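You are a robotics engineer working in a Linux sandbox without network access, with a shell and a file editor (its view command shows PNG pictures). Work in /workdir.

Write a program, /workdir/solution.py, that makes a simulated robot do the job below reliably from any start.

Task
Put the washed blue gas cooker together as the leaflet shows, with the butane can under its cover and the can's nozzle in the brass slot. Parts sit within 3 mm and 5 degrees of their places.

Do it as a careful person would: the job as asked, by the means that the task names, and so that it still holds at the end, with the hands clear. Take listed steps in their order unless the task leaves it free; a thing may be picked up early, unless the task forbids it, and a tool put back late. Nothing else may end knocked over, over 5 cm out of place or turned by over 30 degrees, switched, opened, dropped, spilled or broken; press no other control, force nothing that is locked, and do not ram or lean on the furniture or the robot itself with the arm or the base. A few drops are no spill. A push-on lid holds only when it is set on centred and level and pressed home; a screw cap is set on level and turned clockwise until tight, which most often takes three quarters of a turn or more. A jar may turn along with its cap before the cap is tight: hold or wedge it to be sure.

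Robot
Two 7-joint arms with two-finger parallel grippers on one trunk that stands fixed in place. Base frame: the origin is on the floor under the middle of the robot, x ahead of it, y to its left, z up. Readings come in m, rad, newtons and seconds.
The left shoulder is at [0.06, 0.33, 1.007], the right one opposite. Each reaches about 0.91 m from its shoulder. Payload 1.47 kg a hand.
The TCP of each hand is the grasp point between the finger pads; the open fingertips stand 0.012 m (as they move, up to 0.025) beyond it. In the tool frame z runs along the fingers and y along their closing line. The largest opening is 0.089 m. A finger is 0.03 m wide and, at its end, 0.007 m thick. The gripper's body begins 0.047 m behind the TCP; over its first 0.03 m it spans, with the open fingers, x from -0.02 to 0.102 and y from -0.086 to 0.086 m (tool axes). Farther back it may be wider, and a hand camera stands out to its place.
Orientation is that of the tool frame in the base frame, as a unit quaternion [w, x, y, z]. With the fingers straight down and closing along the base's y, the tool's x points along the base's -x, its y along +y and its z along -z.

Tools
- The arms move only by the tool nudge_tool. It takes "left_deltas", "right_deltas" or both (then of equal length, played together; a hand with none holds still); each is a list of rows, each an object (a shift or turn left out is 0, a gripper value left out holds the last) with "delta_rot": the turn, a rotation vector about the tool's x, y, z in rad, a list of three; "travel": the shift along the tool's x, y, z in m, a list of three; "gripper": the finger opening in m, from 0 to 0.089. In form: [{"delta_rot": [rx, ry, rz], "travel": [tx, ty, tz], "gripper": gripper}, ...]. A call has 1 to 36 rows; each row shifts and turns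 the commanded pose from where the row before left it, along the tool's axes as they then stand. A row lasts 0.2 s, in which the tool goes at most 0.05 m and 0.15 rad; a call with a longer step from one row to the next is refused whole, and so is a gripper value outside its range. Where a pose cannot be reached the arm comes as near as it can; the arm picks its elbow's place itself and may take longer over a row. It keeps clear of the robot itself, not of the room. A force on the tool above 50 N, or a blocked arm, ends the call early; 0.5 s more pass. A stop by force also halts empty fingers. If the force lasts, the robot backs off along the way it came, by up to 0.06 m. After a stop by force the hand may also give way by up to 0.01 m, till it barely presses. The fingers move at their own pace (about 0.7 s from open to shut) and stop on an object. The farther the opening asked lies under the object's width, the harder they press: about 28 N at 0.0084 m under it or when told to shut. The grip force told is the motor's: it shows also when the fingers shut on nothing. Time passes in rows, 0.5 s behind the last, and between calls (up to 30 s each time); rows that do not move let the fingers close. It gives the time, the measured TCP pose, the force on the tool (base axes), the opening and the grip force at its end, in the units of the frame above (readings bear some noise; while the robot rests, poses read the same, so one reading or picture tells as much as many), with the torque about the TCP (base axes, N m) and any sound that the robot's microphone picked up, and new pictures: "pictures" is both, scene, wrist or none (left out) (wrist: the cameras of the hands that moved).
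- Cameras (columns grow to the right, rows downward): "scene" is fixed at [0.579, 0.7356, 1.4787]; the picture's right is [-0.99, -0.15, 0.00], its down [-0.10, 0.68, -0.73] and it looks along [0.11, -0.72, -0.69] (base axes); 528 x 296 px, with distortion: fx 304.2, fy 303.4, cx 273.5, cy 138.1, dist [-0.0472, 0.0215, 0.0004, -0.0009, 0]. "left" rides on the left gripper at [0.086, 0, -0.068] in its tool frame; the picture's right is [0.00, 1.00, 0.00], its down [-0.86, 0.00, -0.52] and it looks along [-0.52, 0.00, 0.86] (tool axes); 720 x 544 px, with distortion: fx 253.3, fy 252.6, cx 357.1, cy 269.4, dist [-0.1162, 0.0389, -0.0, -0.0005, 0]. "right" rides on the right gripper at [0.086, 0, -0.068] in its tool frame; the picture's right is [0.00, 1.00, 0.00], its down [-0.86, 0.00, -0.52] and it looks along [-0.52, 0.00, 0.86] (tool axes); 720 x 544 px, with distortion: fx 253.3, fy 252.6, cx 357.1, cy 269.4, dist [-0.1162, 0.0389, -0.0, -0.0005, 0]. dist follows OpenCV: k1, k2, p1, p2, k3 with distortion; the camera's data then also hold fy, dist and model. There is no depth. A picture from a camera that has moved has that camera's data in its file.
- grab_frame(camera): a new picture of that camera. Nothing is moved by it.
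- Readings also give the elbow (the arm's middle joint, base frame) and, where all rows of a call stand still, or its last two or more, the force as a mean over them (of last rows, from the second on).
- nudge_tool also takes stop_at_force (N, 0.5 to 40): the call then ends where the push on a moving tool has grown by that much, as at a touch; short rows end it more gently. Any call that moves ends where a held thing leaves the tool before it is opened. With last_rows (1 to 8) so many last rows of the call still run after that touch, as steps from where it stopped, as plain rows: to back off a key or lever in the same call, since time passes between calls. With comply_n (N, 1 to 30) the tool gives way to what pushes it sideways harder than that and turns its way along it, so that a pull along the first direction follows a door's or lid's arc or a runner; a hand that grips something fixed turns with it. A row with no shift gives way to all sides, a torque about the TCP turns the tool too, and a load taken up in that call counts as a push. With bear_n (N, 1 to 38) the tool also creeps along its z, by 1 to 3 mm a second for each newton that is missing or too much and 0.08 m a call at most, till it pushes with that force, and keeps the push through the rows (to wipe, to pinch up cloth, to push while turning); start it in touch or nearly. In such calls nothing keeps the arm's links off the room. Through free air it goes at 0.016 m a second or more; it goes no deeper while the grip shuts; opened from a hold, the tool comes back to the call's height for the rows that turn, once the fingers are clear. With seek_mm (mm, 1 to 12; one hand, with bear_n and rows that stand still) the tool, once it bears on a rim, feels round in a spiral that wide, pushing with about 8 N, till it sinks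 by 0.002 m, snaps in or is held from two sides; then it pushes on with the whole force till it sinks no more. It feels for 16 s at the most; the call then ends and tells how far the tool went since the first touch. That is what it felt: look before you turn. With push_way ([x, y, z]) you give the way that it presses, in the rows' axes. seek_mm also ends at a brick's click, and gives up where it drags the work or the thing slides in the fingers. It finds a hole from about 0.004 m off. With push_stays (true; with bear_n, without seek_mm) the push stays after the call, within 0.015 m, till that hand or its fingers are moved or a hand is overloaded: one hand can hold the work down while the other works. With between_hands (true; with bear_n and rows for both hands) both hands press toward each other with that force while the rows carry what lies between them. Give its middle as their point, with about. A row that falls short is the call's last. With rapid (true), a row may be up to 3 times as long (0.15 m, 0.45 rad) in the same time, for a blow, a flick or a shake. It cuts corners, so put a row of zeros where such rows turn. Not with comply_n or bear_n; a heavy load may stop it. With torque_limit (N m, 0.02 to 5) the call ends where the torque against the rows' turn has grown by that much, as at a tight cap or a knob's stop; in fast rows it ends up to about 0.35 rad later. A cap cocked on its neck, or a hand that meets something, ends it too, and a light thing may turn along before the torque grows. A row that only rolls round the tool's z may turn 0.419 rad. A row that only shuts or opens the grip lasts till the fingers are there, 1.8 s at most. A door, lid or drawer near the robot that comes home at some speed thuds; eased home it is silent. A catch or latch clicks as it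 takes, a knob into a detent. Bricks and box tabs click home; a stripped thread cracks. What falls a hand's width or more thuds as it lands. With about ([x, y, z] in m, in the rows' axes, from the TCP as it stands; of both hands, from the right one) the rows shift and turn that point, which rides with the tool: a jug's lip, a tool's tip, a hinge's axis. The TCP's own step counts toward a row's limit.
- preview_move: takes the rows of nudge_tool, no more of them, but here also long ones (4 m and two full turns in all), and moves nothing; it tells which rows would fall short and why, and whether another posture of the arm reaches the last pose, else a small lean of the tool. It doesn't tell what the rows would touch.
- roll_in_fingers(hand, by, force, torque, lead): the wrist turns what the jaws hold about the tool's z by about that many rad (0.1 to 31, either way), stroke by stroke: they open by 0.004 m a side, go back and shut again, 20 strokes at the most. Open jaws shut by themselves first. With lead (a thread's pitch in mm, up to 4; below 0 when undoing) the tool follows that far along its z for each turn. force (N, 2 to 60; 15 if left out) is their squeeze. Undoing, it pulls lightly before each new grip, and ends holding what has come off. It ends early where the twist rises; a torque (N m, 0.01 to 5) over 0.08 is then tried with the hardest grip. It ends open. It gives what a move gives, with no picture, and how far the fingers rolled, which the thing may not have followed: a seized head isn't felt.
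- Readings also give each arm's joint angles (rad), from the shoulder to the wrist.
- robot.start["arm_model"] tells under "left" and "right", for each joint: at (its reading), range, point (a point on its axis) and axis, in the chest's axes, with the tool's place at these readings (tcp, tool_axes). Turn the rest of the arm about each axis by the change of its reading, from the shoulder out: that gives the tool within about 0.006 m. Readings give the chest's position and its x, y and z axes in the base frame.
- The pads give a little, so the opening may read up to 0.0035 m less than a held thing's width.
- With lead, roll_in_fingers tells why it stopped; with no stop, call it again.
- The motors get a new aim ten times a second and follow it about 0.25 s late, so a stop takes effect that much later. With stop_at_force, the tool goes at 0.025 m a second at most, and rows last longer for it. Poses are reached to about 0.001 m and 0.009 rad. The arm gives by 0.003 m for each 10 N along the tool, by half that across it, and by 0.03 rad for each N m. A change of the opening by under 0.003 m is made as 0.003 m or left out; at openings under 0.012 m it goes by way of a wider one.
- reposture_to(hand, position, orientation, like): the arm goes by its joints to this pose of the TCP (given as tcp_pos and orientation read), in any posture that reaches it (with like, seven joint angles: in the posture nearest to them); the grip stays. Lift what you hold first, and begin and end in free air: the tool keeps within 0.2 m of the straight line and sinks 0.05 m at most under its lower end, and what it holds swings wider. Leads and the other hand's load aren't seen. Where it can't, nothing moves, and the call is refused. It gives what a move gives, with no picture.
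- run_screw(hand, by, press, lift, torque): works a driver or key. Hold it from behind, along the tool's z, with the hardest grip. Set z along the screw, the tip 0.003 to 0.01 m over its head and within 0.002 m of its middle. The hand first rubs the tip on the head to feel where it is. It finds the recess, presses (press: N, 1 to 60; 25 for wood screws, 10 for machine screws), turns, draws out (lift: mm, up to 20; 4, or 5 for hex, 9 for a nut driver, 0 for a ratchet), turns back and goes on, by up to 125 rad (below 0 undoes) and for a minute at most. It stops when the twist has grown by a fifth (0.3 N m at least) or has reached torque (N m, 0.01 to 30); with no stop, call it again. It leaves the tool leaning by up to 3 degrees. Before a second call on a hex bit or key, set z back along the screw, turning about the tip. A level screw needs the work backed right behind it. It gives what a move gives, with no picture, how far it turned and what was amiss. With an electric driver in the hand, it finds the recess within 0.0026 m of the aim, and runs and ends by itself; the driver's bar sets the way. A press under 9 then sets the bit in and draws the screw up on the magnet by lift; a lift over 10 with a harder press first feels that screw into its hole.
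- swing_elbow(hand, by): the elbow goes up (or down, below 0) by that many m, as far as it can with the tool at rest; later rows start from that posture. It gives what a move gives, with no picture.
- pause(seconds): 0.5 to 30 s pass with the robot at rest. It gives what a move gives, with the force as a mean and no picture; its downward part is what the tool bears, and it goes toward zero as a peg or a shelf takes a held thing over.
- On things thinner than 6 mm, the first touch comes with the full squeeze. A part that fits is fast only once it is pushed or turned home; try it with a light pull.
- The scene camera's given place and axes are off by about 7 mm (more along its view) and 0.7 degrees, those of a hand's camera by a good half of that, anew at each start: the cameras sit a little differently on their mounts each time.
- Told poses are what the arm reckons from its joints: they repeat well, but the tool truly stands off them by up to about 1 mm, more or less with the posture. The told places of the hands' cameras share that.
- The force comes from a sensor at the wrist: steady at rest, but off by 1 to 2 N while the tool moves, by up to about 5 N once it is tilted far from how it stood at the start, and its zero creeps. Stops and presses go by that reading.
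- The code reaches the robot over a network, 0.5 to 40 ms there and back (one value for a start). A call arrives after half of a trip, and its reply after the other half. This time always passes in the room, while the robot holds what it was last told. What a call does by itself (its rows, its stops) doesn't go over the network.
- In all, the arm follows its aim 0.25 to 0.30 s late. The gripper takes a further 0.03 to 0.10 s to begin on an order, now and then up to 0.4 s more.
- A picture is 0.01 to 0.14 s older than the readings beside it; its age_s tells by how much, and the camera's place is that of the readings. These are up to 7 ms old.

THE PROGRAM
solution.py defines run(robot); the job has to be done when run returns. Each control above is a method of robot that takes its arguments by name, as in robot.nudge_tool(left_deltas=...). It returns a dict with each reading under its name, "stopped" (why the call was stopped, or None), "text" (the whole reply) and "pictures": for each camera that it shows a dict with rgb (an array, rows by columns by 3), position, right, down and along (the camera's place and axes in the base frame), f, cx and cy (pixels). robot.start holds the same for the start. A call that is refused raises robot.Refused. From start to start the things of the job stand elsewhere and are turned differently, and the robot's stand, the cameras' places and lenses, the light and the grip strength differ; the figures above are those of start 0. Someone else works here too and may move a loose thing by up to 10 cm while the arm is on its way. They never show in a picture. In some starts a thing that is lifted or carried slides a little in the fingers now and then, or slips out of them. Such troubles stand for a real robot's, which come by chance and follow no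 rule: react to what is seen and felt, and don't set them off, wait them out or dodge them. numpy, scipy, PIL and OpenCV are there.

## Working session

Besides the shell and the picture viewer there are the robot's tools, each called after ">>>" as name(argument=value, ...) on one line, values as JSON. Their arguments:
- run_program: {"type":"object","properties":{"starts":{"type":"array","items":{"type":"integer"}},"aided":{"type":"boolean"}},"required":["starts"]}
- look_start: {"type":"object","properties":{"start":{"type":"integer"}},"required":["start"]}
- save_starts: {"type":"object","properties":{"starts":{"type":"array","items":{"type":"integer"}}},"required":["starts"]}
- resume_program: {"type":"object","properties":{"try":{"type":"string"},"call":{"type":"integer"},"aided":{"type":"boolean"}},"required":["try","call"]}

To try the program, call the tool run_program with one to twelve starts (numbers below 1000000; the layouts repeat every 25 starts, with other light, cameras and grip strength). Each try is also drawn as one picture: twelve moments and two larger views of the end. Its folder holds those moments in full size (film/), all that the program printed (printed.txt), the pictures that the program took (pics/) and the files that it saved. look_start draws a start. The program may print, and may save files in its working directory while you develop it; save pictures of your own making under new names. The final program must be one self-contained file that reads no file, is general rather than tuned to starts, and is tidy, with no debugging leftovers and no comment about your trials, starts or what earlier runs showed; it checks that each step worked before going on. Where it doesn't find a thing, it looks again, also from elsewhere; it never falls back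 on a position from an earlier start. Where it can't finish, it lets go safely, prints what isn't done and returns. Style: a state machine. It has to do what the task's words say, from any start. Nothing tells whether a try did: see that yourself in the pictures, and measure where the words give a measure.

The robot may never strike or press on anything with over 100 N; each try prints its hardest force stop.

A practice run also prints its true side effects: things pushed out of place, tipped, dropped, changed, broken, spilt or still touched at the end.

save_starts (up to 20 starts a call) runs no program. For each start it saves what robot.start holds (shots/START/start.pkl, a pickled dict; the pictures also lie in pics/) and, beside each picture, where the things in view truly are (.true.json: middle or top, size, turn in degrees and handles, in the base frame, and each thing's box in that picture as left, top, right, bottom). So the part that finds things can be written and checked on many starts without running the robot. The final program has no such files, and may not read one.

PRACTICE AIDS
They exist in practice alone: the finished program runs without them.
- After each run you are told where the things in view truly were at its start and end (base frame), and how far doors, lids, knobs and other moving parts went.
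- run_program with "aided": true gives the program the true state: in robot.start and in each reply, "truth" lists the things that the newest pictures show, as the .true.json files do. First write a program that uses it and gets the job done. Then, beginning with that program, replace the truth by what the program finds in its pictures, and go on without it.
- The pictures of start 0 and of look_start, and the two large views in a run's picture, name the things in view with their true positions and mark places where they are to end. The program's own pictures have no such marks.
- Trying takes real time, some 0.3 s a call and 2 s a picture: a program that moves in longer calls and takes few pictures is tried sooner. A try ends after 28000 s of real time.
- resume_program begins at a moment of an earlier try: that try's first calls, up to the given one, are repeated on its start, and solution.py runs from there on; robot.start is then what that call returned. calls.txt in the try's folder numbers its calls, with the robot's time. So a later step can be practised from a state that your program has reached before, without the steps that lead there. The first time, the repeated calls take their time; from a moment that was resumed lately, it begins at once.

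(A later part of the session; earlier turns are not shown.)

>>> run_program(starts=[1036,1092,1042,1023,1107,1031,1103,48], aided=true)

```text
start 1036: the program ran to its end; ended at 514 s after 289 calls; force stops 0; side effects: none; picture: runs/026_start1036/film.png
truly, at the start (base frame, m): blue cooker body middle [0.645, -0.056, 0.793], turned -91.0 degrees; round drip pan middle [0.733, 0.178, 0.76], turned -91.0 degrees; black pan support middle [0.721, -0.292, 0.78], turned -91.0 degrees; silver burner cup middle [0.506, 0.207, 0.764], turned 138.0 degrees; brass flame ring middle [0.566, 0.362, 0.76], turned -14.0 degrees; black burner cap middle [0.672, 0.312, 0.759], turned -7.0 degrees; green butane can middle [0.496, -0.268, 0.82], turned 92.0 degrees; blue can cover middle [0.535, -0.403, 0.794], turned 128.0 degrees
truly, at the end (base frame, m): blue cooker body middle [0.645, -0.056, 0.793], turned -91.0 degrees; round drip pan middle [0.655, -0.015, 0.826], turned -96.0 degrees; black pan support middle [0.655, -0.015, 0.849], turned -91.0 degrees; silver burner cup middle [0.655, -0.014, 0.833], turned 133.0 degrees; brass flame ring middle [0.655, -0.015, 0.847], turned 177.0 degrees; black burner cap middle [0.655, -0.015, 0.857], turned -91.0 degrees; blue can cover middle [0.654, -0.145, 0.82], turned -91.0 degrees
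The cooker is put together.

start 1092: the program ran to its end; ended at 612 s after 301 calls; force stops 0; side effects: none; picture: runs/026_start1092/film.png
truly, at the start (base frame, m): blue cooker body middle [0.686, -0.038, 0.793], turned -180.0 degrees; round drip pan middle [0.793, 0.189, 0.76], turned -93.0 degrees; black pan support middle [0.776, -0.251, 0.78], turned -91.0 degrees; silver burner cup middle [0.552, 0.178, 0.764], turned 80.0 degrees; brass flame ring middle [0.626, 0.256, 0.76], turned -91.0 degrees; black burner cap middle [0.676, 0.382, 0.759], turned 69.0 degrees; green butane can middle [0.656, -0.257, 0.82], turned -67.0 degrees; blue can cover middle [0.731, -0.416, 0.794], turned -66.0 degrees
truly, at the end (base frame, m): blue cooker body middle [0.686, -0.038, 0.793], turned -180.0 degrees; round drip pan middle [0.728, -0.047, 0.826], turned -84.0 degrees; black pan support middle [0.728, -0.047, 0.849], turned 1.0 degrees; silver burner cup middle [0.728, -0.046, 0.833], turned 71.0 degrees; brass flame ring middle [0.729, -0.046, 0.847], turned -25.0 degrees; black burner cap middle [0.729, -0.046, 0.857], turned -30.0 degrees; blue can cover middle [0.598, -0.048, 0.82], turned 1.0 degrees
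The cooker is put together.

start 1042: the program ran to its end; ended at 502 s after 270 calls; force stops 0; side effects: none; picture: runs/026_start1042/film.png
truly, at the start (base frame, m): blue cooker body middle [0.686, -0.038, 0.793], turned -180.0 degrees; round drip pan middle [0.793, 0.189, 0.76], turned -93.0 degrees; black pan support middle [0.776, -0.251, 0.78], turned -91.0 degrees; silver burner cup middle [0.552, 0.178, 0.764], turned 80.0 degrees; brass flame ring middle [0.626, 0.256, 0.76], turned -91.0 degrees; black burner cap middle [0.676, 0.382, 0.759], turned 69.0 degrees; green butane can middle [0.656, -0.257, 0.82], turned -67.0 degrees; blue can cover middle [0.731, -0.416, 0.794], turned -66.0 degrees; yellow prep board middle [0.708, -0.015, 0.746], turned -91.0 degrees
truly, at the end (base frame, m): blue cooker body middle [0.686, -0.038, 0.793], turned -180.0 degrees; round drip pan middle [0.729, -0.047, 0.826], turned -79.0 degrees; black pan support middle [0.728, -0.046, 0.849], turned 0.0 degrees; silver burner cup middle [0.728, -0.047, 0.833], turned 80.0 degrees; brass flame ring middle [0.729, -0.047, 0.847], turned 168.0 degrees; black burner cap middle [0.729, -0.047, 0.857], turned 108.0 degrees; blue can cover middle [0.598, -0.047, 0.82], turned 0.0 degrees
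The cooker is put together.

start 1023: the program ran to its end; ended at 442 s after 244 calls; force stops 0; side effects: none; picture: runs/026_start1023/film.png
truly, at the start (base frame, m): blue cooker body middle [0.601, -0.11, 0.793], turned -90.0 degrees; round drip pan middle [0.685, 0.125, 0.76], turned -90.0 degrees; black pan support middle [0.68, -0.345, 0.78], turned -90.0 degrees; silver burner cup middle [0.472, 0.068, 0.764], turned 15.0 degrees; brass flame ring middle [0.493, 0.168, 0.76], turned -173.0 degrees; black burner cap middle [0.513, 0.304, 0.759], turned -1.0 degrees; green butane can middle [0.515, -0.355, 0.82], turned 179.0 degrees; blue can cover middle [0.516, -0.501, 0.794], turned 66.0 degrees; yellow prep board middle [0.61, -0.11, 0.746], turned -90.0 degrees
truly, at the end (base frame, m): blue cooker body middle [0.601, -0.11, 0.793], turned -90.0 degrees; round drip pan middle [0.61, -0.067, 0.826], turned -97.0 degrees; black pan support middle [0.609, -0.067, 0.849], turned -90.0 degrees; silver burner cup middle [0.61, -0.068, 0.833], turned 12.0 degrees; brass flame ring middle [0.609, -0.067, 0.847], turned -165.0 degrees; black burner cap middle [0.609, -0.067, 0.857], turned 89.0 degrees; green butane can middle [0.605, -0.199, 0.81], turned 90.0 degrees; blue can cover middle [0.61, -0.198, 0.82], turned 91.0 degrees
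The cooker is put together.

start 1107: the program ran to its end; ended at 588 s after 314 calls; force stops 0; side effects: none; picture: runs/026_start1107/film.png
truly, at the start (base frame, m): blue cooker body middle [0.601, -0.01, 0.793], turned -90.0 degrees; round drip pan middle [0.652, 0.22, 0.76], turned 104.0 degrees; black pan support middle [0.68, -0.245, 0.78], turned -90.0 degrees; silver burner cup middle [0.429, 0.157, 0.761], turned -102.0 degrees; brass flame ring middle [0.623, 0.392, 0.76], turned 106.0 degrees; black burner cap middle [0.537, 0.421, 0.759], turned 117.0 degrees; green butane can middle [0.531, -0.227, 0.82], turned -41.0 degrees; blue can cover middle [0.501, -0.394, 0.794], turned 92.0 degrees; yellow prep board middle [0.61, -0.01, 0.746], turned -90.0 degrees
truly, at the end (base frame, m): blue cooker body middle [0.601, -0.01, 0.793], turned -90.0 degrees; round drip pan middle [0.61, 0.032, 0.826], turned 107.0 degrees; black pan support middle [0.609, 0.032, 0.849], turned 0.0 degrees; silver burner cup middle [0.61, 0.032, 0.833], turned -162.0 degrees; brass flame ring middle [0.61, 0.033, 0.847], turned 102.0 degrees; black burner cap middle [0.61, 0.033, 0.857], turned 111.0 degrees; blue can cover middle [0.61, -0.099, 0.82], turned 90.0 degrees
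The cooker is put together.

start 1031: the program ran to its end; ended at 545 s after 297 calls; force stops 0; side effects: none; picture: runs/026_start1031/film.png
truly, at the start (base frame, m): blue cooker body middle [0.675, 0.03, 0.793], turned 1.0 degrees; round drip pan middle [0.768, 0.287, 0.76], turned -91.0 degrees; black pan support middle [0.754, -0.183, 0.78], turned -91.0 degrees; silver burner cup middle [0.555, 0.247, 0.764], turned 84.0 degrees; brass flame ring middle [0.653, 0.348, 0.76], turned 75.0 degrees; black burner cap middle [0.607, 0.44, 0.759], turned -16.0 degrees; green butane can middle [0.579, -0.175, 0.82], turned 146.0 degrees; blue can cover middle [0.758, -0.352, 0.794], turned -109.0 degrees; yellow prep board middle [0.688, 0.053, 0.746], turned -91.0 degrees
truly, at the end (base frame, m): blue cooker body middle [0.664, 0.033, 0.793], turned 2.0 degrees; round drip pan middle [0.623, 0.041, 0.826], turned -95.0 degrees; black pan support middle [0.623, 0.041, 0.849], turned -88.0 degrees; silver burner cup middle [0.622, 0.04, 0.833], turned 92.0 degrees; brass flame ring middle [0.622, 0.039, 0.847], turned 72.0 degrees; black burner cap middle [0.622, 0.039, 0.857], turned -22.0 degrees; blue can cover middle [0.752, 0.045, 0.82], turned -178.0 degrees
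The cooker is put together.

start 1103: the program ran to its end; ended at 593 s after 300 calls; force stops 0; side effects: none; picture: runs/026_start1103/film.png
truly, at the start (base frame, m): blue cooker body middle [0.593, -0.021, 0.793], turned -91.0 degrees; round drip pan middle [0.68, 0.213, 0.76], turned -91.0 degrees; black pan support middle [0.67, -0.257, 0.78], turned -91.0 degrees; silver burner cup middle [0.449, 0.167, 0.764], turned 79.0 degrees; brass flame ring middle [0.533, 0.317, 0.76], turned 89.0 degrees; black burner cap middle [0.524, 0.431, 0.754], turned -127.0 degrees; green butane can middle [0.452, -0.246, 0.82], turned 77.0 degrees; blue can cover middle [0.578, -0.391, 0.794], turned -91.0 degrees; yellow prep board middle [0.602, -0.021, 0.746], turned -91.0 degrees
truly, at the end (base frame, m): blue cooker body middle [0.593, -0.021, 0.793], turned -91.0 degrees; round drip pan middle [0.603, 0.02, 0.826], turned -96.0 degrees; black pan support middle [0.604, 0.02, 0.849], turned 179.0 degrees; silver burner cup middle [0.603, 0.02, 0.833], turned 78.0 degrees; brass flame ring middle [0.603, 0.021, 0.847], turned 87.0 degrees; black burner cap middle [0.604, 0.021, 0.857], turned -123.0 degrees; green butane can middle [0.597, -0.109, 0.81], turned -91.0 degrees; blue can cover middle [0.602, -0.11, 0.82], turned -91.0 degrees
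The cooker is put together.

start 48: the program ran to its end; ended at 502 s after 265 calls; force stops 0; side effects: none; picture: runs/026_start48/film.png
truly, at the start (base frame, m): blue cooker body middle [0.601, -0.11, 0.793], turned -90.0 degrees; round drip pan middle [0.685, 0.125, 0.76], turned -90.0 degrees; black pan support middle [0.68, -0.345, 0.78], turned -90.0 degrees; silver burner cup middle [0.472, 0.068, 0.764], turned 15.0 degrees; brass flame ring middle [0.493, 0.168, 0.76], turned -173.0 degrees; black burner cap middle [0.513, 0.304, 0.759], turned -1.0 degrees; green butane can middle [0.515, -0.355, 0.82], turned 179.0 degrees; blue can cover middle [0.516, -0.501, 0.794], turned 66.0 degrees
truly, at the end (base frame, m): blue cooker body middle [0.601, -0.11, 0.793], turned -90.0 degrees; round drip pan middle [0.611, -0.068, 0.826], turned -86.0 degrees; black pan support middle [0.611, -0.068, 0.849], turned 180.0 degrees; silver burner cup middle [0.61, -0.068, 0.833], turned 18.0 degrees; brass flame ring middle [0.611, -0.068, 0.847], turned -175.0 degrees; black burner cap middle [0.611, -0.068, 0.857], turned 41.0 degrees; green butane can middle [0.605, -0.198, 0.81], turned 90.0 degrees; blue can cover middle [0.61, -0.199, 0.82], turned 90.0 degrees
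The cooker is put together.
```

```bash
cd /workdir && python dev/brief.py runs/026_* | cut -c1-190
```

```text
== runs/026_start1023
  #74 APPRO brass ri: find brass ring () m0.40 s156 at[492.5 167.8 752. ] err[-0.5 -0.2  0.5] yaw0.0 tilt0.0/0
  #74 APPRO brass ri: refind brass ring m0.39 s156 moved[-1. -1.  0.] err[-0.6 -0.2  0.5] yaw0.0 tilt0.0/0
  #90 ALIGN brass ri: held m0.38 s142 change[ 0.3  0.1 -0.4][ 0.5 -0.6  0. ] err[-0.4 -1.   0.6] yaw0.0 tilt0.5/1
  #120 insert black cap left ['877.4', '877.4', '877.3']    at[-0.6 -0.2  2.5] F[-0.6 -0.2  0.3]
  #188 insert butane can left ['831.8', '831.9', '832.1', '825.5']    at[ 0.5 -1.   1.2] F[ 0.1 -1.7  0. ]
  #235 REVIE can cove: seating black cap e0.87 m0.67 s205 off[-0.5 -0.8  2.3] err[ 0.  -0.6  1.2] yaw0.0 tilt3.0/0
== runs/026_start1031
#15 APPROACH cooker body left cost0.0 lean0 spot=True
#25 DRAG
  #99 CARRY brass ri: held m0.40 s135 change[ 3.   0.1 -2.8][ 0.1  1.4 -0. ] err[ 0.6 -0.1  1.4] yaw0.0 tilt1.6/1
  #102 ALIGN brass ri: held m0.34 s135 change[ 0.4  0.1 -0.2][ 0.1  0.2 -0. ] err[0.5 0.2 1.3] yaw0.0 tilt0.4/1
  #104 insert brass ring left ['867.6', '866.4', '862.9']    at[0.4 2.  2.9] F[ 0.6 -0.1 -0.2]
  #118 INSPE brass ri: seating brass ring e2.24 m0.42 s116 off[-2.3 -4.  -4.2] err[-2.  -4.6 -4.4] yaw0.0 tilt6.1/0
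#126 SEARCH
  #153 insert black cap left ['877.3', '873.3']    at[ 0.3 -0.   2.3] F[-0.4  0.  -0.1]
  #164 INSPE black ca: seating black cap e0.89 m0.54 s104 off[-0.2 -2.5  0.3] err[-0.8 -2.  -1.7] yaw0.0 tilt2.0/0
  #180 CARRY pan supp: held m0.76 s307 change[-3.2  0.   4.5][ 0.1 -4.4  0. ] err[0.7 0.7 0.4] yaw-0.2 tilt4.3/4
#196 APPROACH butane can right cost2.2 lean75 spot=True
#222 APPROACH butane can left cost2.1 lean30 spot=False
  #267 CARRY can cove: held m0.84 s144 change[-2.3  0.1  4.2][-0.1  0.3 -0. ] err[ 0.3  0.7 -0.2] yaw-0.4 tilt0.4/1
  #284 REVIE can cove: seating black cap e1.10 m0.57 s205 off[ 0.3 -2.1  2.2] err[-0.3 -0.5  0. ] yaw0.0 tilt1.7/0
== runs/026_start1036
  #32 ALIGN drip pan: cooker sc0.82 s96 moved[-0.  -1.7 -0. ] err[-0.7 -3.8 -0. ] yaw0.3 tilt0.0/0
  #34 insert drip pan left ['859.1', '857.2', '846.7']    at[0.7 2.1 0.9] F[0.3 0.9 0.7]
  #96 ALIGN brass ri: cooker sc0.74 s356 moved[-0.3 -0.4 -0.4] err[-0.7 -3.3  0.2] yaw0.3 tilt0.0/0
  #98 insert brass ring left ['870.8', '870.7', '870.7', '870.5', '870.8', '871.0', '871.1', '870.8', '870.3']    at[-0.9  1.6 16.6] F[-0.8  0.  -0.7]
#126 LOCATE
  #138 insert brass ring left ['872.2', '869.2', '866.2']    at[0.4 1.5 1.4] F[-0.3  1.   0.2]
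  #165 CARRY black ca: held m0.69 s84 change[ 2.  -0.1  5.9][ 0.2  2.6 -0.1] err[ 0.1 -1.   0.2] yaw0.0 tilt2.7/3
  #170 insert black cap left ['888.0', '887.9', '887.4', '887.7', '883.3']    at[0.2 1.4 2. ] F[-0.2  1.   0.3]
== runs/026_start1042
  #33 insert drip pan left ['858.4', '850.2']    at[-1.2 -0.4  1.1] F[0.4 0.  0. ]
  #65 insert silver cup right ['862.9', '862.3', '862.1', '862.0', '861.6', '852.9']    at[-0.7 -0.6 -0.3] F[-0.1 -0.3  0. ]
  #108 insert brass ring left ['870.6', '872.6', '870.8']    at[-0.6  0.3  3.4] F[ 0.1  0.3 -1.6]
  #196 CARRY butane c: preview short row 21, 22, 23, 24, 25 (row 21: joint 3 at its end (1 is at the shoulder); short by 0.005 m and 0.07 rad; another posture of the arm rea
  #196 CARRY butane c: preview short row 21, 22, 23, 24, 25 (row 21: joint 3 at its end (1 is at the shoulder); short by 0.006 m and 0.087 rad; another posture of the arm re
  #196 CARRY butane c: preview short row 21, 22, 23 (row 21: joint 3 at its end (1 is at the shoulder); short by 0.007 m and 0.105 rad; another posture of the arm reaches th
  #196 CARRY butane c: Setback in CARRY: there is no clear way.
  #237 insert can cover right ['914.1', '914.1', '914.4', '914.9', '873.6']    at[-0.4 -0.7  0.9] F[-1.  -1.4 -1.9]
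== runs/026_start1092
  #0 SURVE: find butane can () None
#15 SEARCH
  #15 SEARC: find butane can (True,) m0.64 s116 at[ 655.6 -259.   751.5] err[-0.5 -2.1  0. ] yaw0.0 tilt0.1/0
  #39 LIFT drip pan: held m0.47 s150 change[-1.8 -0.1 18.1][-0.9  1.1 -0.2] err[-1.7 -0.3 -9.7] yaw0.0 tilt1.3/8
  #41 CARRY drip pan: held m0.51 s150 change[ 2.   0.  -1.1][ 1.7 -0.7  0.4] err[-0.8  0.3 -8. ] yaw0.0 tilt2.0/9
  #45 ALIGN drip pan: held m0.47 s152 change[ 1.4 -0.  -1.1][1.4 0.5 0.4] err[ 0.5 -0.3 -6.7] yaw0.0 tilt1.4/7
  #124 LIFT black ca: #125 SLIP z804.8 F[-0.1  0.2  0.4] open0.0
  #124 LIFT black ca: Setback in LIFT: the part has left the hand.
#131 SEARCH
  #131 SEARC black ca: seating black cap einf m0.00 s0 off[0. 0. 0.] err[  51.7 -426.9   96.6] yaw0.0 tilt0.0/0
  #131 SEARC black ca: find black cap (True,) m0.75 s310 at[675.8 383.8 751.8] err[-0.2  1.8 -0.2] yaw0.0 tilt0.0/0
#141 APPROACH black cap left cost0.8 lean30 spot=False
  #212 CARRY butane c: #215 SLIP z914.3 F[ 0.  -1.3  0.9] open0.0
  #212 CARRY butane c: Setback in CARRY: the part has left the hand.
#221 SEARCH
  #221 SEARC butane c: seating butane can einf m0.24 s417 off[ 3.5  0.7 14.3] err[-27.1 147.9   4.1] yaw0.0 tilt89.5/0
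  #221 SEARC butane c: find butane can (True,) m0.62 s561 at[ 620.4 -192.8  752.1] err[-0.3 -0.1  0.6] yaw0.0 tilt0.4/0
#231 APPROACH butane can right cost0.5 lean75 spot=False
  #246 CARRY butane c: held m0.56 s176 change[-3.   0.3  5.3][-0.  -0.9 -0. ] err[-0.6 -0.5  1.7] yaw0.0 tilt90.4/91
  #273 CARRY can cove: held m0.68 s144 change[0.7 0.1 6.4][ 0.1  0.5 -0.1] err[ 0.  -0.5  0.6] yaw-0.4 tilt0.5/0
== runs/026_start1103
  #90 insert brass ring left ['867.5', '863.6']    at[-0.4  0.2  1. ] F[0.1 0.1 0. ]
  #115 CARRY black ca: #117 SLIP z856.3 F[-0.3 -0.3  0.1] open0.0
  #115 CARRY black ca: Setback in CARRY: the part has left the hand.
#123 SEARCH
  #123 SEARC black ca: preview short row 22, 23 (row 22: the arm is stretched; short by 0.009 m and 0.122 rad; another posture of the arm reaches the last pose)
  #123 SEARC black ca: preview short row 22, 23, 24 (row 22: the arm is stretched; short by 0.009 m and 0.122 rad; another posture of the arm reaches the last pose)
  #123 SEARC black ca: preview short row 22, 23, 24 (row 22: the arm is stretched; short by 0.01 m and 0.14 rad; another posture of the arm reaches the last pose)
  #123 SEARC black ca: #137 reposture
  #123 SEARC black ca: seating black cap einf m0.14 s92 off[-1.9  0.3 -0. ] err[  71.9 -245.1   96.1] yaw0.0 tilt0.0/0
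  #123 SEARC black ca: find black cap (True,) m0.73 s312 at[532.1 268.1 751.8] err[ 0.1  0.1 -0.2] yaw0.0 tilt0.0/0
#139 APPROACH black cap left cost0.5 lean0 spot=False
  #151 LIFT black ca: #152 SLIP z815.6 F[ 0.1  0.2 -0.3] open32.5
  #151 LIFT black ca: Setback in LIFT: the part has left the hand.
#158 SEARCH
  #158 SEARC black ca: seating black cap einf m0.13 s38 off[ 0.3 -0.5  0. ] err[  64.  -243.3   96.1] yaw0.0 tilt0.0/0
  #158 SEARC black ca: find black cap (True,) m0.68 s312 at[540.  263.6 751.8] err[ 1.  -0.4 -0.2] yaw0.0 tilt0.0/0
#171 APPROACH black cap left cost0.5 lean0 spot=False
  #291 REVIE can cove: seating black cap e0.93 m0.73 s206 off[-0.1  1.   2.4] err[-0.  -0.9  1.2] yaw0.0 tilt3.0/0
== runs/026_start1107
  #0 SURVE: find cooker body () m0.53 s1108 at[610.5  -6.3 752. ] err[0.5 3.6 0.3] yaw0.4 tilt0.0/0
  #102 GRASP black ca: refind black cap m0.65 s104 moved[-37.4 -64.5   0. ] err[-0.6  1.1 -0.5] yaw0.0 tilt0.0/0
#111 APPROACH black cap left cost0.5 lean0 spot=False
  #136 INSPE black ca: seating black cap e0.90 m0.65 s104 off[-1.4  0.7  0.6] err[ 0.2  2.4 -1.2] yaw0.0 tilt3.6/0
  #182 CARRY butane c: Setback in CARRY: the arm fell short.
  #188 CARRY butane c: Setback in CARRY: there is no clear way.
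  #190 CARRY butane c: Setback in CARRY: there is no clear way.
  #193 CARRY butane c: Setback in CARRY: there is no clear way.
#196 PUT_ASIDE
  #196 CARRY butane c: preview short row 1 (row 1: the arm is stretched; short by 0.054 m and 0.0 rad; another posture of the arm reaches the last pose)
  #196 CARRY butane c: preview short row 1 (row 1: the arm is stretched; short by 0.069 m and 0.0 rad; another posture of the arm reaches the last pose)
  #196 CARRY butane c: preview short row 1 (row 1: the arm is stretched; short by 0.084 m and 0.0 rad; another posture of the arm reaches the last pose)
  #196 CARRY butane c: Setback in CARRY: the arm fell short.
  #202 CARRY butane c: preview short row 1 (row 1: the arm is stretched; short by 0.038 m and 0.0 rad; another posture of the arm reaches the last pose)
  #202 CARRY butane c: preview short row 1 (row 1: the arm is stretched; short by 0.049 m and 0.0 rad; another posture of the arm reaches the last pose)
  #202 CARRY butane c: preview short row 1 (row 1: the arm is stretched; short by 0.069 m and 0.0 rad; another posture of the arm reaches the last pose)
  #202 CARRY butane c: Setback in CARRY: the arm fell short.
  #209 CARRY butane c: preview short row 1 (row 1: the arm is stretched; short by 0.019 m and 0.0 rad; another posture of the arm reaches the last pose)
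  #209 CARRY butane c: preview short row 1 (row 1: the arm is stretched; short by 0.034 m and 0.0 rad; another posture of the arm reaches the last pose)
  #209 CARRY butane c: preview short row 1 (row 1: the arm is stretched; short by 0.049 m and 0.0 rad; another posture of the arm reaches the last pose)
  #209 CARRY butane c: Setback in CARRY: the arm fell short.
#230 APPROACH butane can left cost0.7 lean60 spot=False
  #230 APPRO butane c: Setback in APPROACH: there is no clear way.
#236 APPROACH butane can left cost0.9 lean60 spot=False
  #236 APPRO butane c: preview short row 30, 31, 32 (row 30: the arm is stretched; short by 0.003 m and 0.192 rad; another posture of the arm reaches the last pose)
  #236 APPRO butane c: preview short row 30, 31, 32 (row 30: the arm is stretched; short by 0.003 m and 0.192 rad; another posture of the arm reaches the last pose)
  #236 APPRO butane c: preview short row 29, 30, 31, 32 (row 29: the arm is stretched; short by 0.002 m and 0.087 rad; another posture of the arm reaches the last pose)
  #236 APPRO butane c: #241 reposture
  #285 insert can cover right ['918.8', '919.2', '918.9', '876.6']    at[-3.6 -0.3  5.5] F[ 1.4  0.6 -1.1]
== runs/026_start48
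  #64 insert silver cup right ['859.1', '848.8']    at[ 0.1 -0.5 -0.2] F[0.3 0.  0.6]
  #79 GRASP brass ri: find brass ring () m0.38 s157 at[490.2 105.6 755. ] err[-1.1  7.1  3.3] yaw0.0 tilt11.0/0
  #79 GRASP brass ri: refind brass ring m0.38 s157 moved[ -2.5 -63.1   2.8] err[-1.1  7.1  3.3] yaw0.0 tilt11.0/0
#88 APPROACH brass ring right cost0.4 lean11 spot=False
  #88 APPRO brass ri: refind brass ring m0.71 s148 moved[ 0.7 -4.9 -2.8] err[-0.   0.7  0.7] yaw0.0 tilt0.0/0
#91 APPROACH brass ring right cost0.4 lean0 spot=False
  #109 insert brass ring right ['868.5', '867.5', '864.8']    at[-0.7 -0.8  0.8] F[0.5 0.4 0.3]
  #235 insert can cover right ['920.6', '921.4', '920.6', '881.6', '877.0']    at[-3.1 -0.9  5.3] F[ 3.9  0.7 -1.3]
```

View /workdir/runs/026_start1107/film.png

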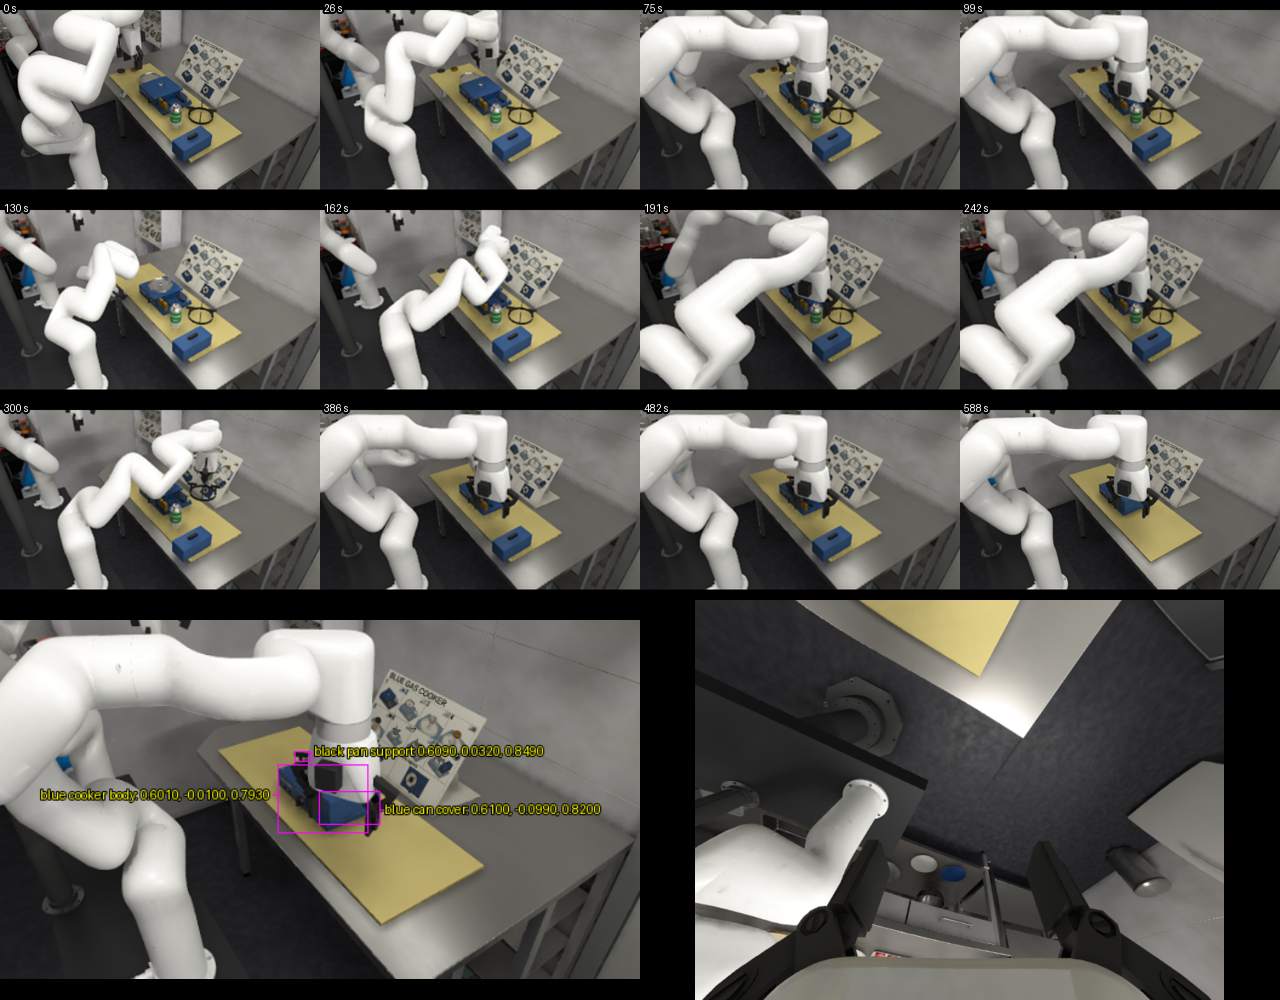

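```bash
cd /workdir && awk '/APPROACH butane/{f=1} f' runs/026_start1107/dev.log | head -120 | cut -c1-170; cat dev/rv.py
```

```text
#167 APPROACH butane can left cost0.6 lean75 spot=False
   refind butane can m0.76 s184 moved[1.8 1.2 0. ] err[ 0.4  1.1 -0.6] yaw0.0 tilt0.0/0
#173 GRASP
   there sc0.85 s176 d[-1.   0.4  0.7]
   opening 55.6 miss[ 1.2 -0.   0.5]
#180 LIFT
   held m0.66 s176 change[ 1.1 -0.2 -0.8][0.  0.1 0. ] err[-0.6  1.4  0.5] yaw0.0 tilt0.1/0
#182 CARRY
Setback in CARRY: the arm fell short.
#186 RECOVER
   held m0.68 s176 change[-0.  -0.1  0.1][ 0.  -0.   0.1] err[-0.2  1.9  0.8] yaw0.0 tilt90.3/90
#188 CARRY
Setback in CARRY: there is no clear way.
#188 RECOVER
   held m0.69 s176 change[-0.1 -0.  -0. ][ 0. -0.  0.] err[-0.1  1.6  0.4] yaw0.0 tilt90.5/90
#190 CARRY
Setback in CARRY: there is no clear way.
#190 RECOVER
   held m0.70 s176 change[-0. -0. -0.][ 0. -0.  0.] err[-0.2  1.4  0.5] yaw0.0 tilt90.5/90
#193 CARRY
Setback in CARRY: there is no clear way.
#193 RECOVER
   held m0.69 s176 change[0.1 0.  0.1][-0.   0.1 -0. ] err[0.4 1.3 0.5] yaw0.0 tilt90.5/90
#196 PUT_ASIDE
#196 CARRY
   preview short row 1 (row 1: the arm is stretched; short by 0.054 m and 0.0 rad; another posture of the arm reaches the last pose)
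   preview short row 1 (row 1: the arm is stretched; short by 0.069 m and 0.0 rad; another posture of the arm reaches the last pose)
   preview short row 1 (row 1: the arm is stretched; short by 0.084 m and 0.0 rad; another posture of the arm reaches the last pose)
Setback in CARRY: the arm fell short.
#200 RECOVER
   held m0.71 s176 change[ 0.1 -0.   0. ][0. 0. 0.] err[0.2 1.7 0. ] yaw0.0 tilt90.5/91
#202 CARRY
   preview short row 1 (row 1: the arm is stretched; short by 0.038 m and 0.0 rad; another posture of the arm reaches the last pose)
   preview short row 1 (row 1: the arm is stretched; short by 0.049 m and 0.0 rad; another posture of the arm reaches the last pose)
   preview short row 1 (row 1: the arm is stretched; short by 0.069 m and 0.0 rad; another posture of the arm reaches the last pose)
Setback in CARRY: the arm fell short.
#206 RECOVER
   held m0.71 s176 change[-0.  0. -0.][-0. -0. -0.] err[-0.3  1.9  0.5] yaw0.0 tilt90.6/91
#209 CARRY
   preview short row 1 (row 1: the arm is stretched; short by 0.019 m and 0.0 rad; another posture of the arm reaches the last pose)
   preview short row 1 (row 1: the arm is stretched; short by 0.034 m and 0.0 rad; another posture of the arm reaches the last pose)
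   preview short row 1 (row 1: the arm is stretched; short by 0.049 m and 0.0 rad; another posture of the arm reaches the last pose)
Setback in CARRY: the arm fell short.
#213 RECOVER
   held m0.71 s176 change[ 0.1 -0.  -0.1][ 0. -0.  0.] err[-0.7  1.8  0.4] yaw0.0 tilt90.7/91
#216 CARRY
   held m0.69 s176 change[0.2 0.  0.3][-0.   0.2 -0. ] err[-0.1  1.4 -0.3] yaw0.0 tilt0.1/0
#222 ALIGN
#222 INSERT
   #224 touch z814.1 F[0.  0.  0.3] open55.6
   at[ 0.3 -0.1  1.2] F[0.  0.  0.3]
#224 RELEASE
#229 INSPECT
   refind butane can m0.78 s194 moved[0.1 0.1 0. ] err[-0.1  0.9 -0.6] yaw0.0 tilt0.0/0
#230 PLAN
#230 APPROACH butane can left cost0.7 lean60 spot=False
Setback in APPROACH: there is no clear way.
#230 RECOVER
#236 PLAN
#236 APPROACH butane can left cost0.9 lean60 spot=False
   preview short row 30, 31, 32 (row 30: the arm is stretched; short by 0.003 m and 0.192 rad; another posture of the arm reaches the last pose)
   preview short row 30, 31, 32 (row 30: the arm is stretched; short by 0.003 m and 0.192 rad; another posture of the arm reaches the last pose)
   preview short row 29, 30, 31, 32 (row 29: the arm is stretched; short by 0.002 m and 0.087 rad; another posture of the arm reaches the last pose)
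   #241 reposture 
   refind butane can m0.60 s152 moved[2.4 0.5 0. ] err[ 2.4  1.4 -0.6] yaw0.0 tilt0.0/0
#243 GRASP
   there sc0.84 s114 d[-1.3 -0.1  1.4]
   opening 55.2 miss[ 0.  -0.2  0.3]
#250 LIFT
   held m0.57 s96 change[-1.1  0.  -1.4][-0.1 -0.9  0.1] err[-0.1  0.9  0.6] yaw0.0 tilt0.8/0
#252 CARRY
   held m0.59 s96 change[ 0.4 -0.1 -0.4][ 0.   0.3 -0. ] err[-1.1  1.4  0.4] yaw0.0 tilt90.0/91
   cooker sc0.79 s463 moved[ 1.1  1.3 -0.2] err[-0.4  1.4  0. ] yaw-0.1 tilt0.0/0
#255 ALIGN
   held m0.57 s96 change[ 0.  -0.1 -0. ][ 0.   0.  -0.1] err[-0.6  2.   0.7] yaw0.0 tilt90.1/91
   cooker sc0.74 s447 moved[-0.2  0.2 -0.1] err[-0.6  1.6 -0.1] yaw-0.1 tilt0.0/0
#257 INSERT
   #260 touch z822.7 F[ 0.1 -0.4  0.1] open55.2
   at[ 0.6 -0.6  1.3] F[ 0.1 -0.4  0.1]
#260 RELEASE
#265 INSPECT
   cooker sc0.80 s586 moved[ 0.3  0.1 -0.1] err[-0.3  1.7 -0.2] yaw-0.1 tilt0.0/0
   refind cooker body m0.76 s586 moved[ 0.3  0.1 -0.1] err[-0.3  1.7 -0.2] yaw-0.1 tilt0.0/0
   seating butane can e0.33 m0.67 s149 off[ 0.9 -0.1  0. ] err[-0.4  2.  -0.9] yaw0.0 tilt90.0/90
The butane can is in place.
#266 PLAN
#266 APPROACH can cover right cost0.0 lean0 spot=False
   refind can cover m0.70 s166 moved[-1.   0.2  0. ] err[-2.4  0.4 -0.6] yaw0.4 tilt0.0/0
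#271 GRASP
   there sc0.68 s136 d[-0.3  0.3 -0. ]
   opening 14.1 miss[0.4 0.  0.3]
#278 LIFT
   held m0.66 s101 change[-0.2  0.  -0.6][ 0.2 -1.4  0.2] err[-2.   1.1  0.1] yaw0.2 tilt1.5/0
#280 CARRY
   held m0.69 s138 change[-1.9 -0.  -0.5][-0.  -1.1 -0.1] err[-3.1  0.9  0.5] yaw-0.1 tilt0.9/2
   cooker sc0.78 s540 moved[-0.8 -1.7 -0.3] err[-1.1 -0.  -0.4] yaw-0.1 tilt0.0/0
#283 ALIGN
   held m0.67 s138 change[-0.  -0.  -0.3][ 0. -0.  0.] err[-2.5  0.5  1.1] yaw-0.1 tilt0.4/2
   cooker sc0.79 s541 moved[-0.1 -0.  -0.1] err[-1.2 -0.1 -0.5] yaw0.0 tilt0.1/0
#285 INSERT
   #288 touch z918.8 F[ 0.3 -0.3  0.7] open14.1
   #291 touch z919.2 F[ 0.3 -0.4 -0.1] open14.1
   #294 touch z918.9 F[-0.2 -0.1 -1.2] open14.1
   #297 touch z876.6 F[ 1.4  0.6 -1.1] open14.1
   at[-3.6 -0.3  5.5] F[ 1.4  0.6 -1.1]
#297 RELEASE
#302 INSPECT
   cooker sc0.78 s592 moved[ 0.1 -0.2  0.1] err[-1.1 -0.3 -0.4] yaw-0.0 tilt0.0/0
   refind cooker body m0.75 s592 moved[ 0.1 -0.2  0.1] err[-1.1 -0.3 -0.4] yaw-0.0 tilt0.0/0
   seating can cover e0.27 m0.82 s132 off[ 0.7 -0.3 -0. ] err[-1.5  0.3  0.1] yaw0.0 tilt0.0/0
The can cover is in place.
#303 PLAN
#303 REVIEW
   cooker sc0.81 s1432 moved[1.  1.7 0.1] err[-0.1  1.3 -0.3] yaw-0.0 tilt0.1/0
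   refind cooker body m0.80 s1432 moved[1.  1.7 0.1] err[-0.1  1.3 -0.3] yaw-0.0 tilt0.1/0
   seating pan support e0.39 m0.78 s611 off[ 0.5 -1.  -0. ] err[-0.1  1.   0.2] yaw0.0 tilt0.1/0
   seating black cap e0.85 m0.76 s205 off[-0.8 -0.5  2.2] err[-0.6  1.3  0.3] yaw0.0 tilt1.8/0
   seating can cover e0.33 m0.89 s238 off[ 0.7 -0.7 -0. ] err[-0.8  1.8 -0. ] yaw0.1 tilt0.1/0
The cooker is put together.
exec(open('dev/lib.py').read())
BYNAME={t.name:t for t in (BOARD,BODY,*PARTS)}
TRUE={th:NAMES[k] for k,th in KEY.items()}
class Run:
    """views, worlds and truth of a logged run, by call number"""
    def __init__(s,d):
        s.d=d; pics,s.log=load_run(d); s.pics={}
        for h,p,r,t in pics:
            n=next(i for i,e in enumerate(s.log) if e[2] is r)
            if 'state' in r: s.pics[n]=(h,p,r,t)
        s.states={}; st=None; part=None
        import re
        s.marks=[(int(m[1]),m[2],m[3]) for m in (re.match(r'#(\d+) ([A-Z_]+)(.*)',l) for l in open(d+'/dev.log')) if m]
    def state(s,n): return [m for m in s.marks if m[0]<n][-1][1]
    def world(s,n):
        st=s.pics[n][2]['state']; W=World(); W.poses={BYNAME[k]:T for k,T in st['poses'].items()}; W.stance=st['stance']
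        if st['seated']: W.set_seated([BYNAME[k] for k in st['seated']])
        return W
    def part(s,n): return BYNAME.get(s.pics[n][2]['state']['part'])
    def held(s,n): return s.pics[n][2]['state']['held']
    def truth(s,n,th=None):
        t=s.pics[n][3]; return t if th is None else t.get(TRUE[th])
    def view(s,n):
        h,p,r,t=s.pics[n]; L=Lens(); L.mount=r['state']['mount']
        if n<16:
            L.mount=next((q[2]['state']['mount'] for m,q in s.pics.items() if m>=16 and q[0]==h),L.mount)
        v=View(rgb(dict(p)),float(np.clip(r[h+'_opening'],0,WIDE_OPEN)),L)
        if s.held(n) is not None: v.add_screen(s.part(n).shape,v.tool@s.held(n))
        return v
    def err(s,n,th,T):
        t=s.truth(n,th); return (apply(T,th.shape.middle if th is not BODY else [0,-0.009,0.0413])-t['centre'])/MM
```

```bash
cd /workdir && awk '/APPROACH butane/{f=1} f' runs/026_start1042/dev.log | head -40 | cut -c1-170
```

```text
#181 APPROACH butane can left cost0.5 lean75 spot=False
   refind butane can m0.80 s185 moved[ 0.6 -0.4 -0. ] err[0.9 0.4 0.3] yaw0.0 tilt0.0/0
#187 GRASP
   there sc0.87 s178 d[-0.5 -0.  -0.3]
   opening 55.7 miss[0.8 0.2 0.5]
#194 LIFT
   held m0.67 s172 change[ 0.  -0.1 -2. ][0. 0. 0.] err[0.6 0.3 0.1] yaw0.0 tilt0.1/0
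#196 CARRY
   preview short row 21, 22, 23, 24, 25 (row 21: joint 3 at its end (1 is at the shoulder); short by 0.005 m and 0.07 rad; another posture of the arm reaches the last 
   preview short row 21, 22, 23, 24, 25 (row 21: joint 3 at its end (1 is at the shoulder); short by 0.006 m and 0.087 rad; another posture of the arm reaches the last
   preview short row 21, 22, 23 (row 21: joint 3 at its end (1 is at the shoulder); short by 0.007 m and 0.105 rad; another posture of the arm reaches the last pose)
Setback in CARRY: there is no clear way.
#200 RECOVER
   held m0.73 s172 change[ 0.2 -0.1  0.3][-0.   0.2 -0. ] err[ 0.2  0.5 -0.9] yaw0.0 tilt0.2/0
#202 CARRY
   held m0.72 s172 change[ 0.   0.1 -0.2][ 0.  -0.1  0.1] err[ 0.7 -0.   1.1] yaw0.0 tilt90.0/90
   cooker sc0.71 s550 moved[ 0.4 -0.3 -0.3] err[0.5 0.1 0.8] yaw0.4 tilt0.0/0
#205 ALIGN
   held m0.71 s172 change[ 0.1  0.  -0. ][-0.  0. -0.] err[0.9 0.5 1.4] yaw0.0 tilt90.0/90
   cooker sc0.66 s522 moved[0.2 0.1 0.1] err[0.6 0.2 0.9] yaw0.5 tilt0.1/0
#207 INSERT
   #210 touch z821.6 F[0.4 0.1 0.4] open55.7
   at[-0.5  0.3  1.7] F[0.4 0.1 0.4]
#210 RELEASE
#215 INSPECT
   cooker sc0.77 s599 moved[ 0.3 -0.2 -0.2] err[0.9 0.1 0.7] yaw0.5 tilt0.1/0
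   refind cooker body m0.74 s599 moved[ 0.3 -0.2 -0.2] err[0.9 0.1 0.7] yaw0.5 tilt0.1/0
   seating butane can e0.24 m0.73 s160 off[0.4 0.5 0. ] err[ 1.7 -0.5 -0.1] yaw0.0 tilt89.9/90
The butane can is in place.
#216 PLAN
#216 APPROACH can cover right cost0.1 lean0 spot=False
   refind can cover m0.78 s166 moved[-0.7 -0.  -0. ] err[0.1 0.8 0.3] yaw0.5 tilt0.0/0
#221 GRASP
   there sc0.81 s132 d[-1.7 -0.7  0.9]
   opening 14.1 miss[ 0.1  0.1 -0.4]
#228 LIFT
   held m0.67 s136 change[-2.   0.  -0.4][ 0.  -1.9  0.2] err[-0.7 -0.1  1.3] yaw0.3 tilt1.9/0
#230 CARRY
   held m0.68 s136 change[0.  0.  0.1][0.1 0.  0.1] err[ 0.1 -0.6  0.7] yaw0.3 tilt0.1/2
   cooker sc0.76 s525 moved[-0.3  0.4  0.2] err[0.6 0.5 0.9] yaw0.5 tilt0.1/0
```

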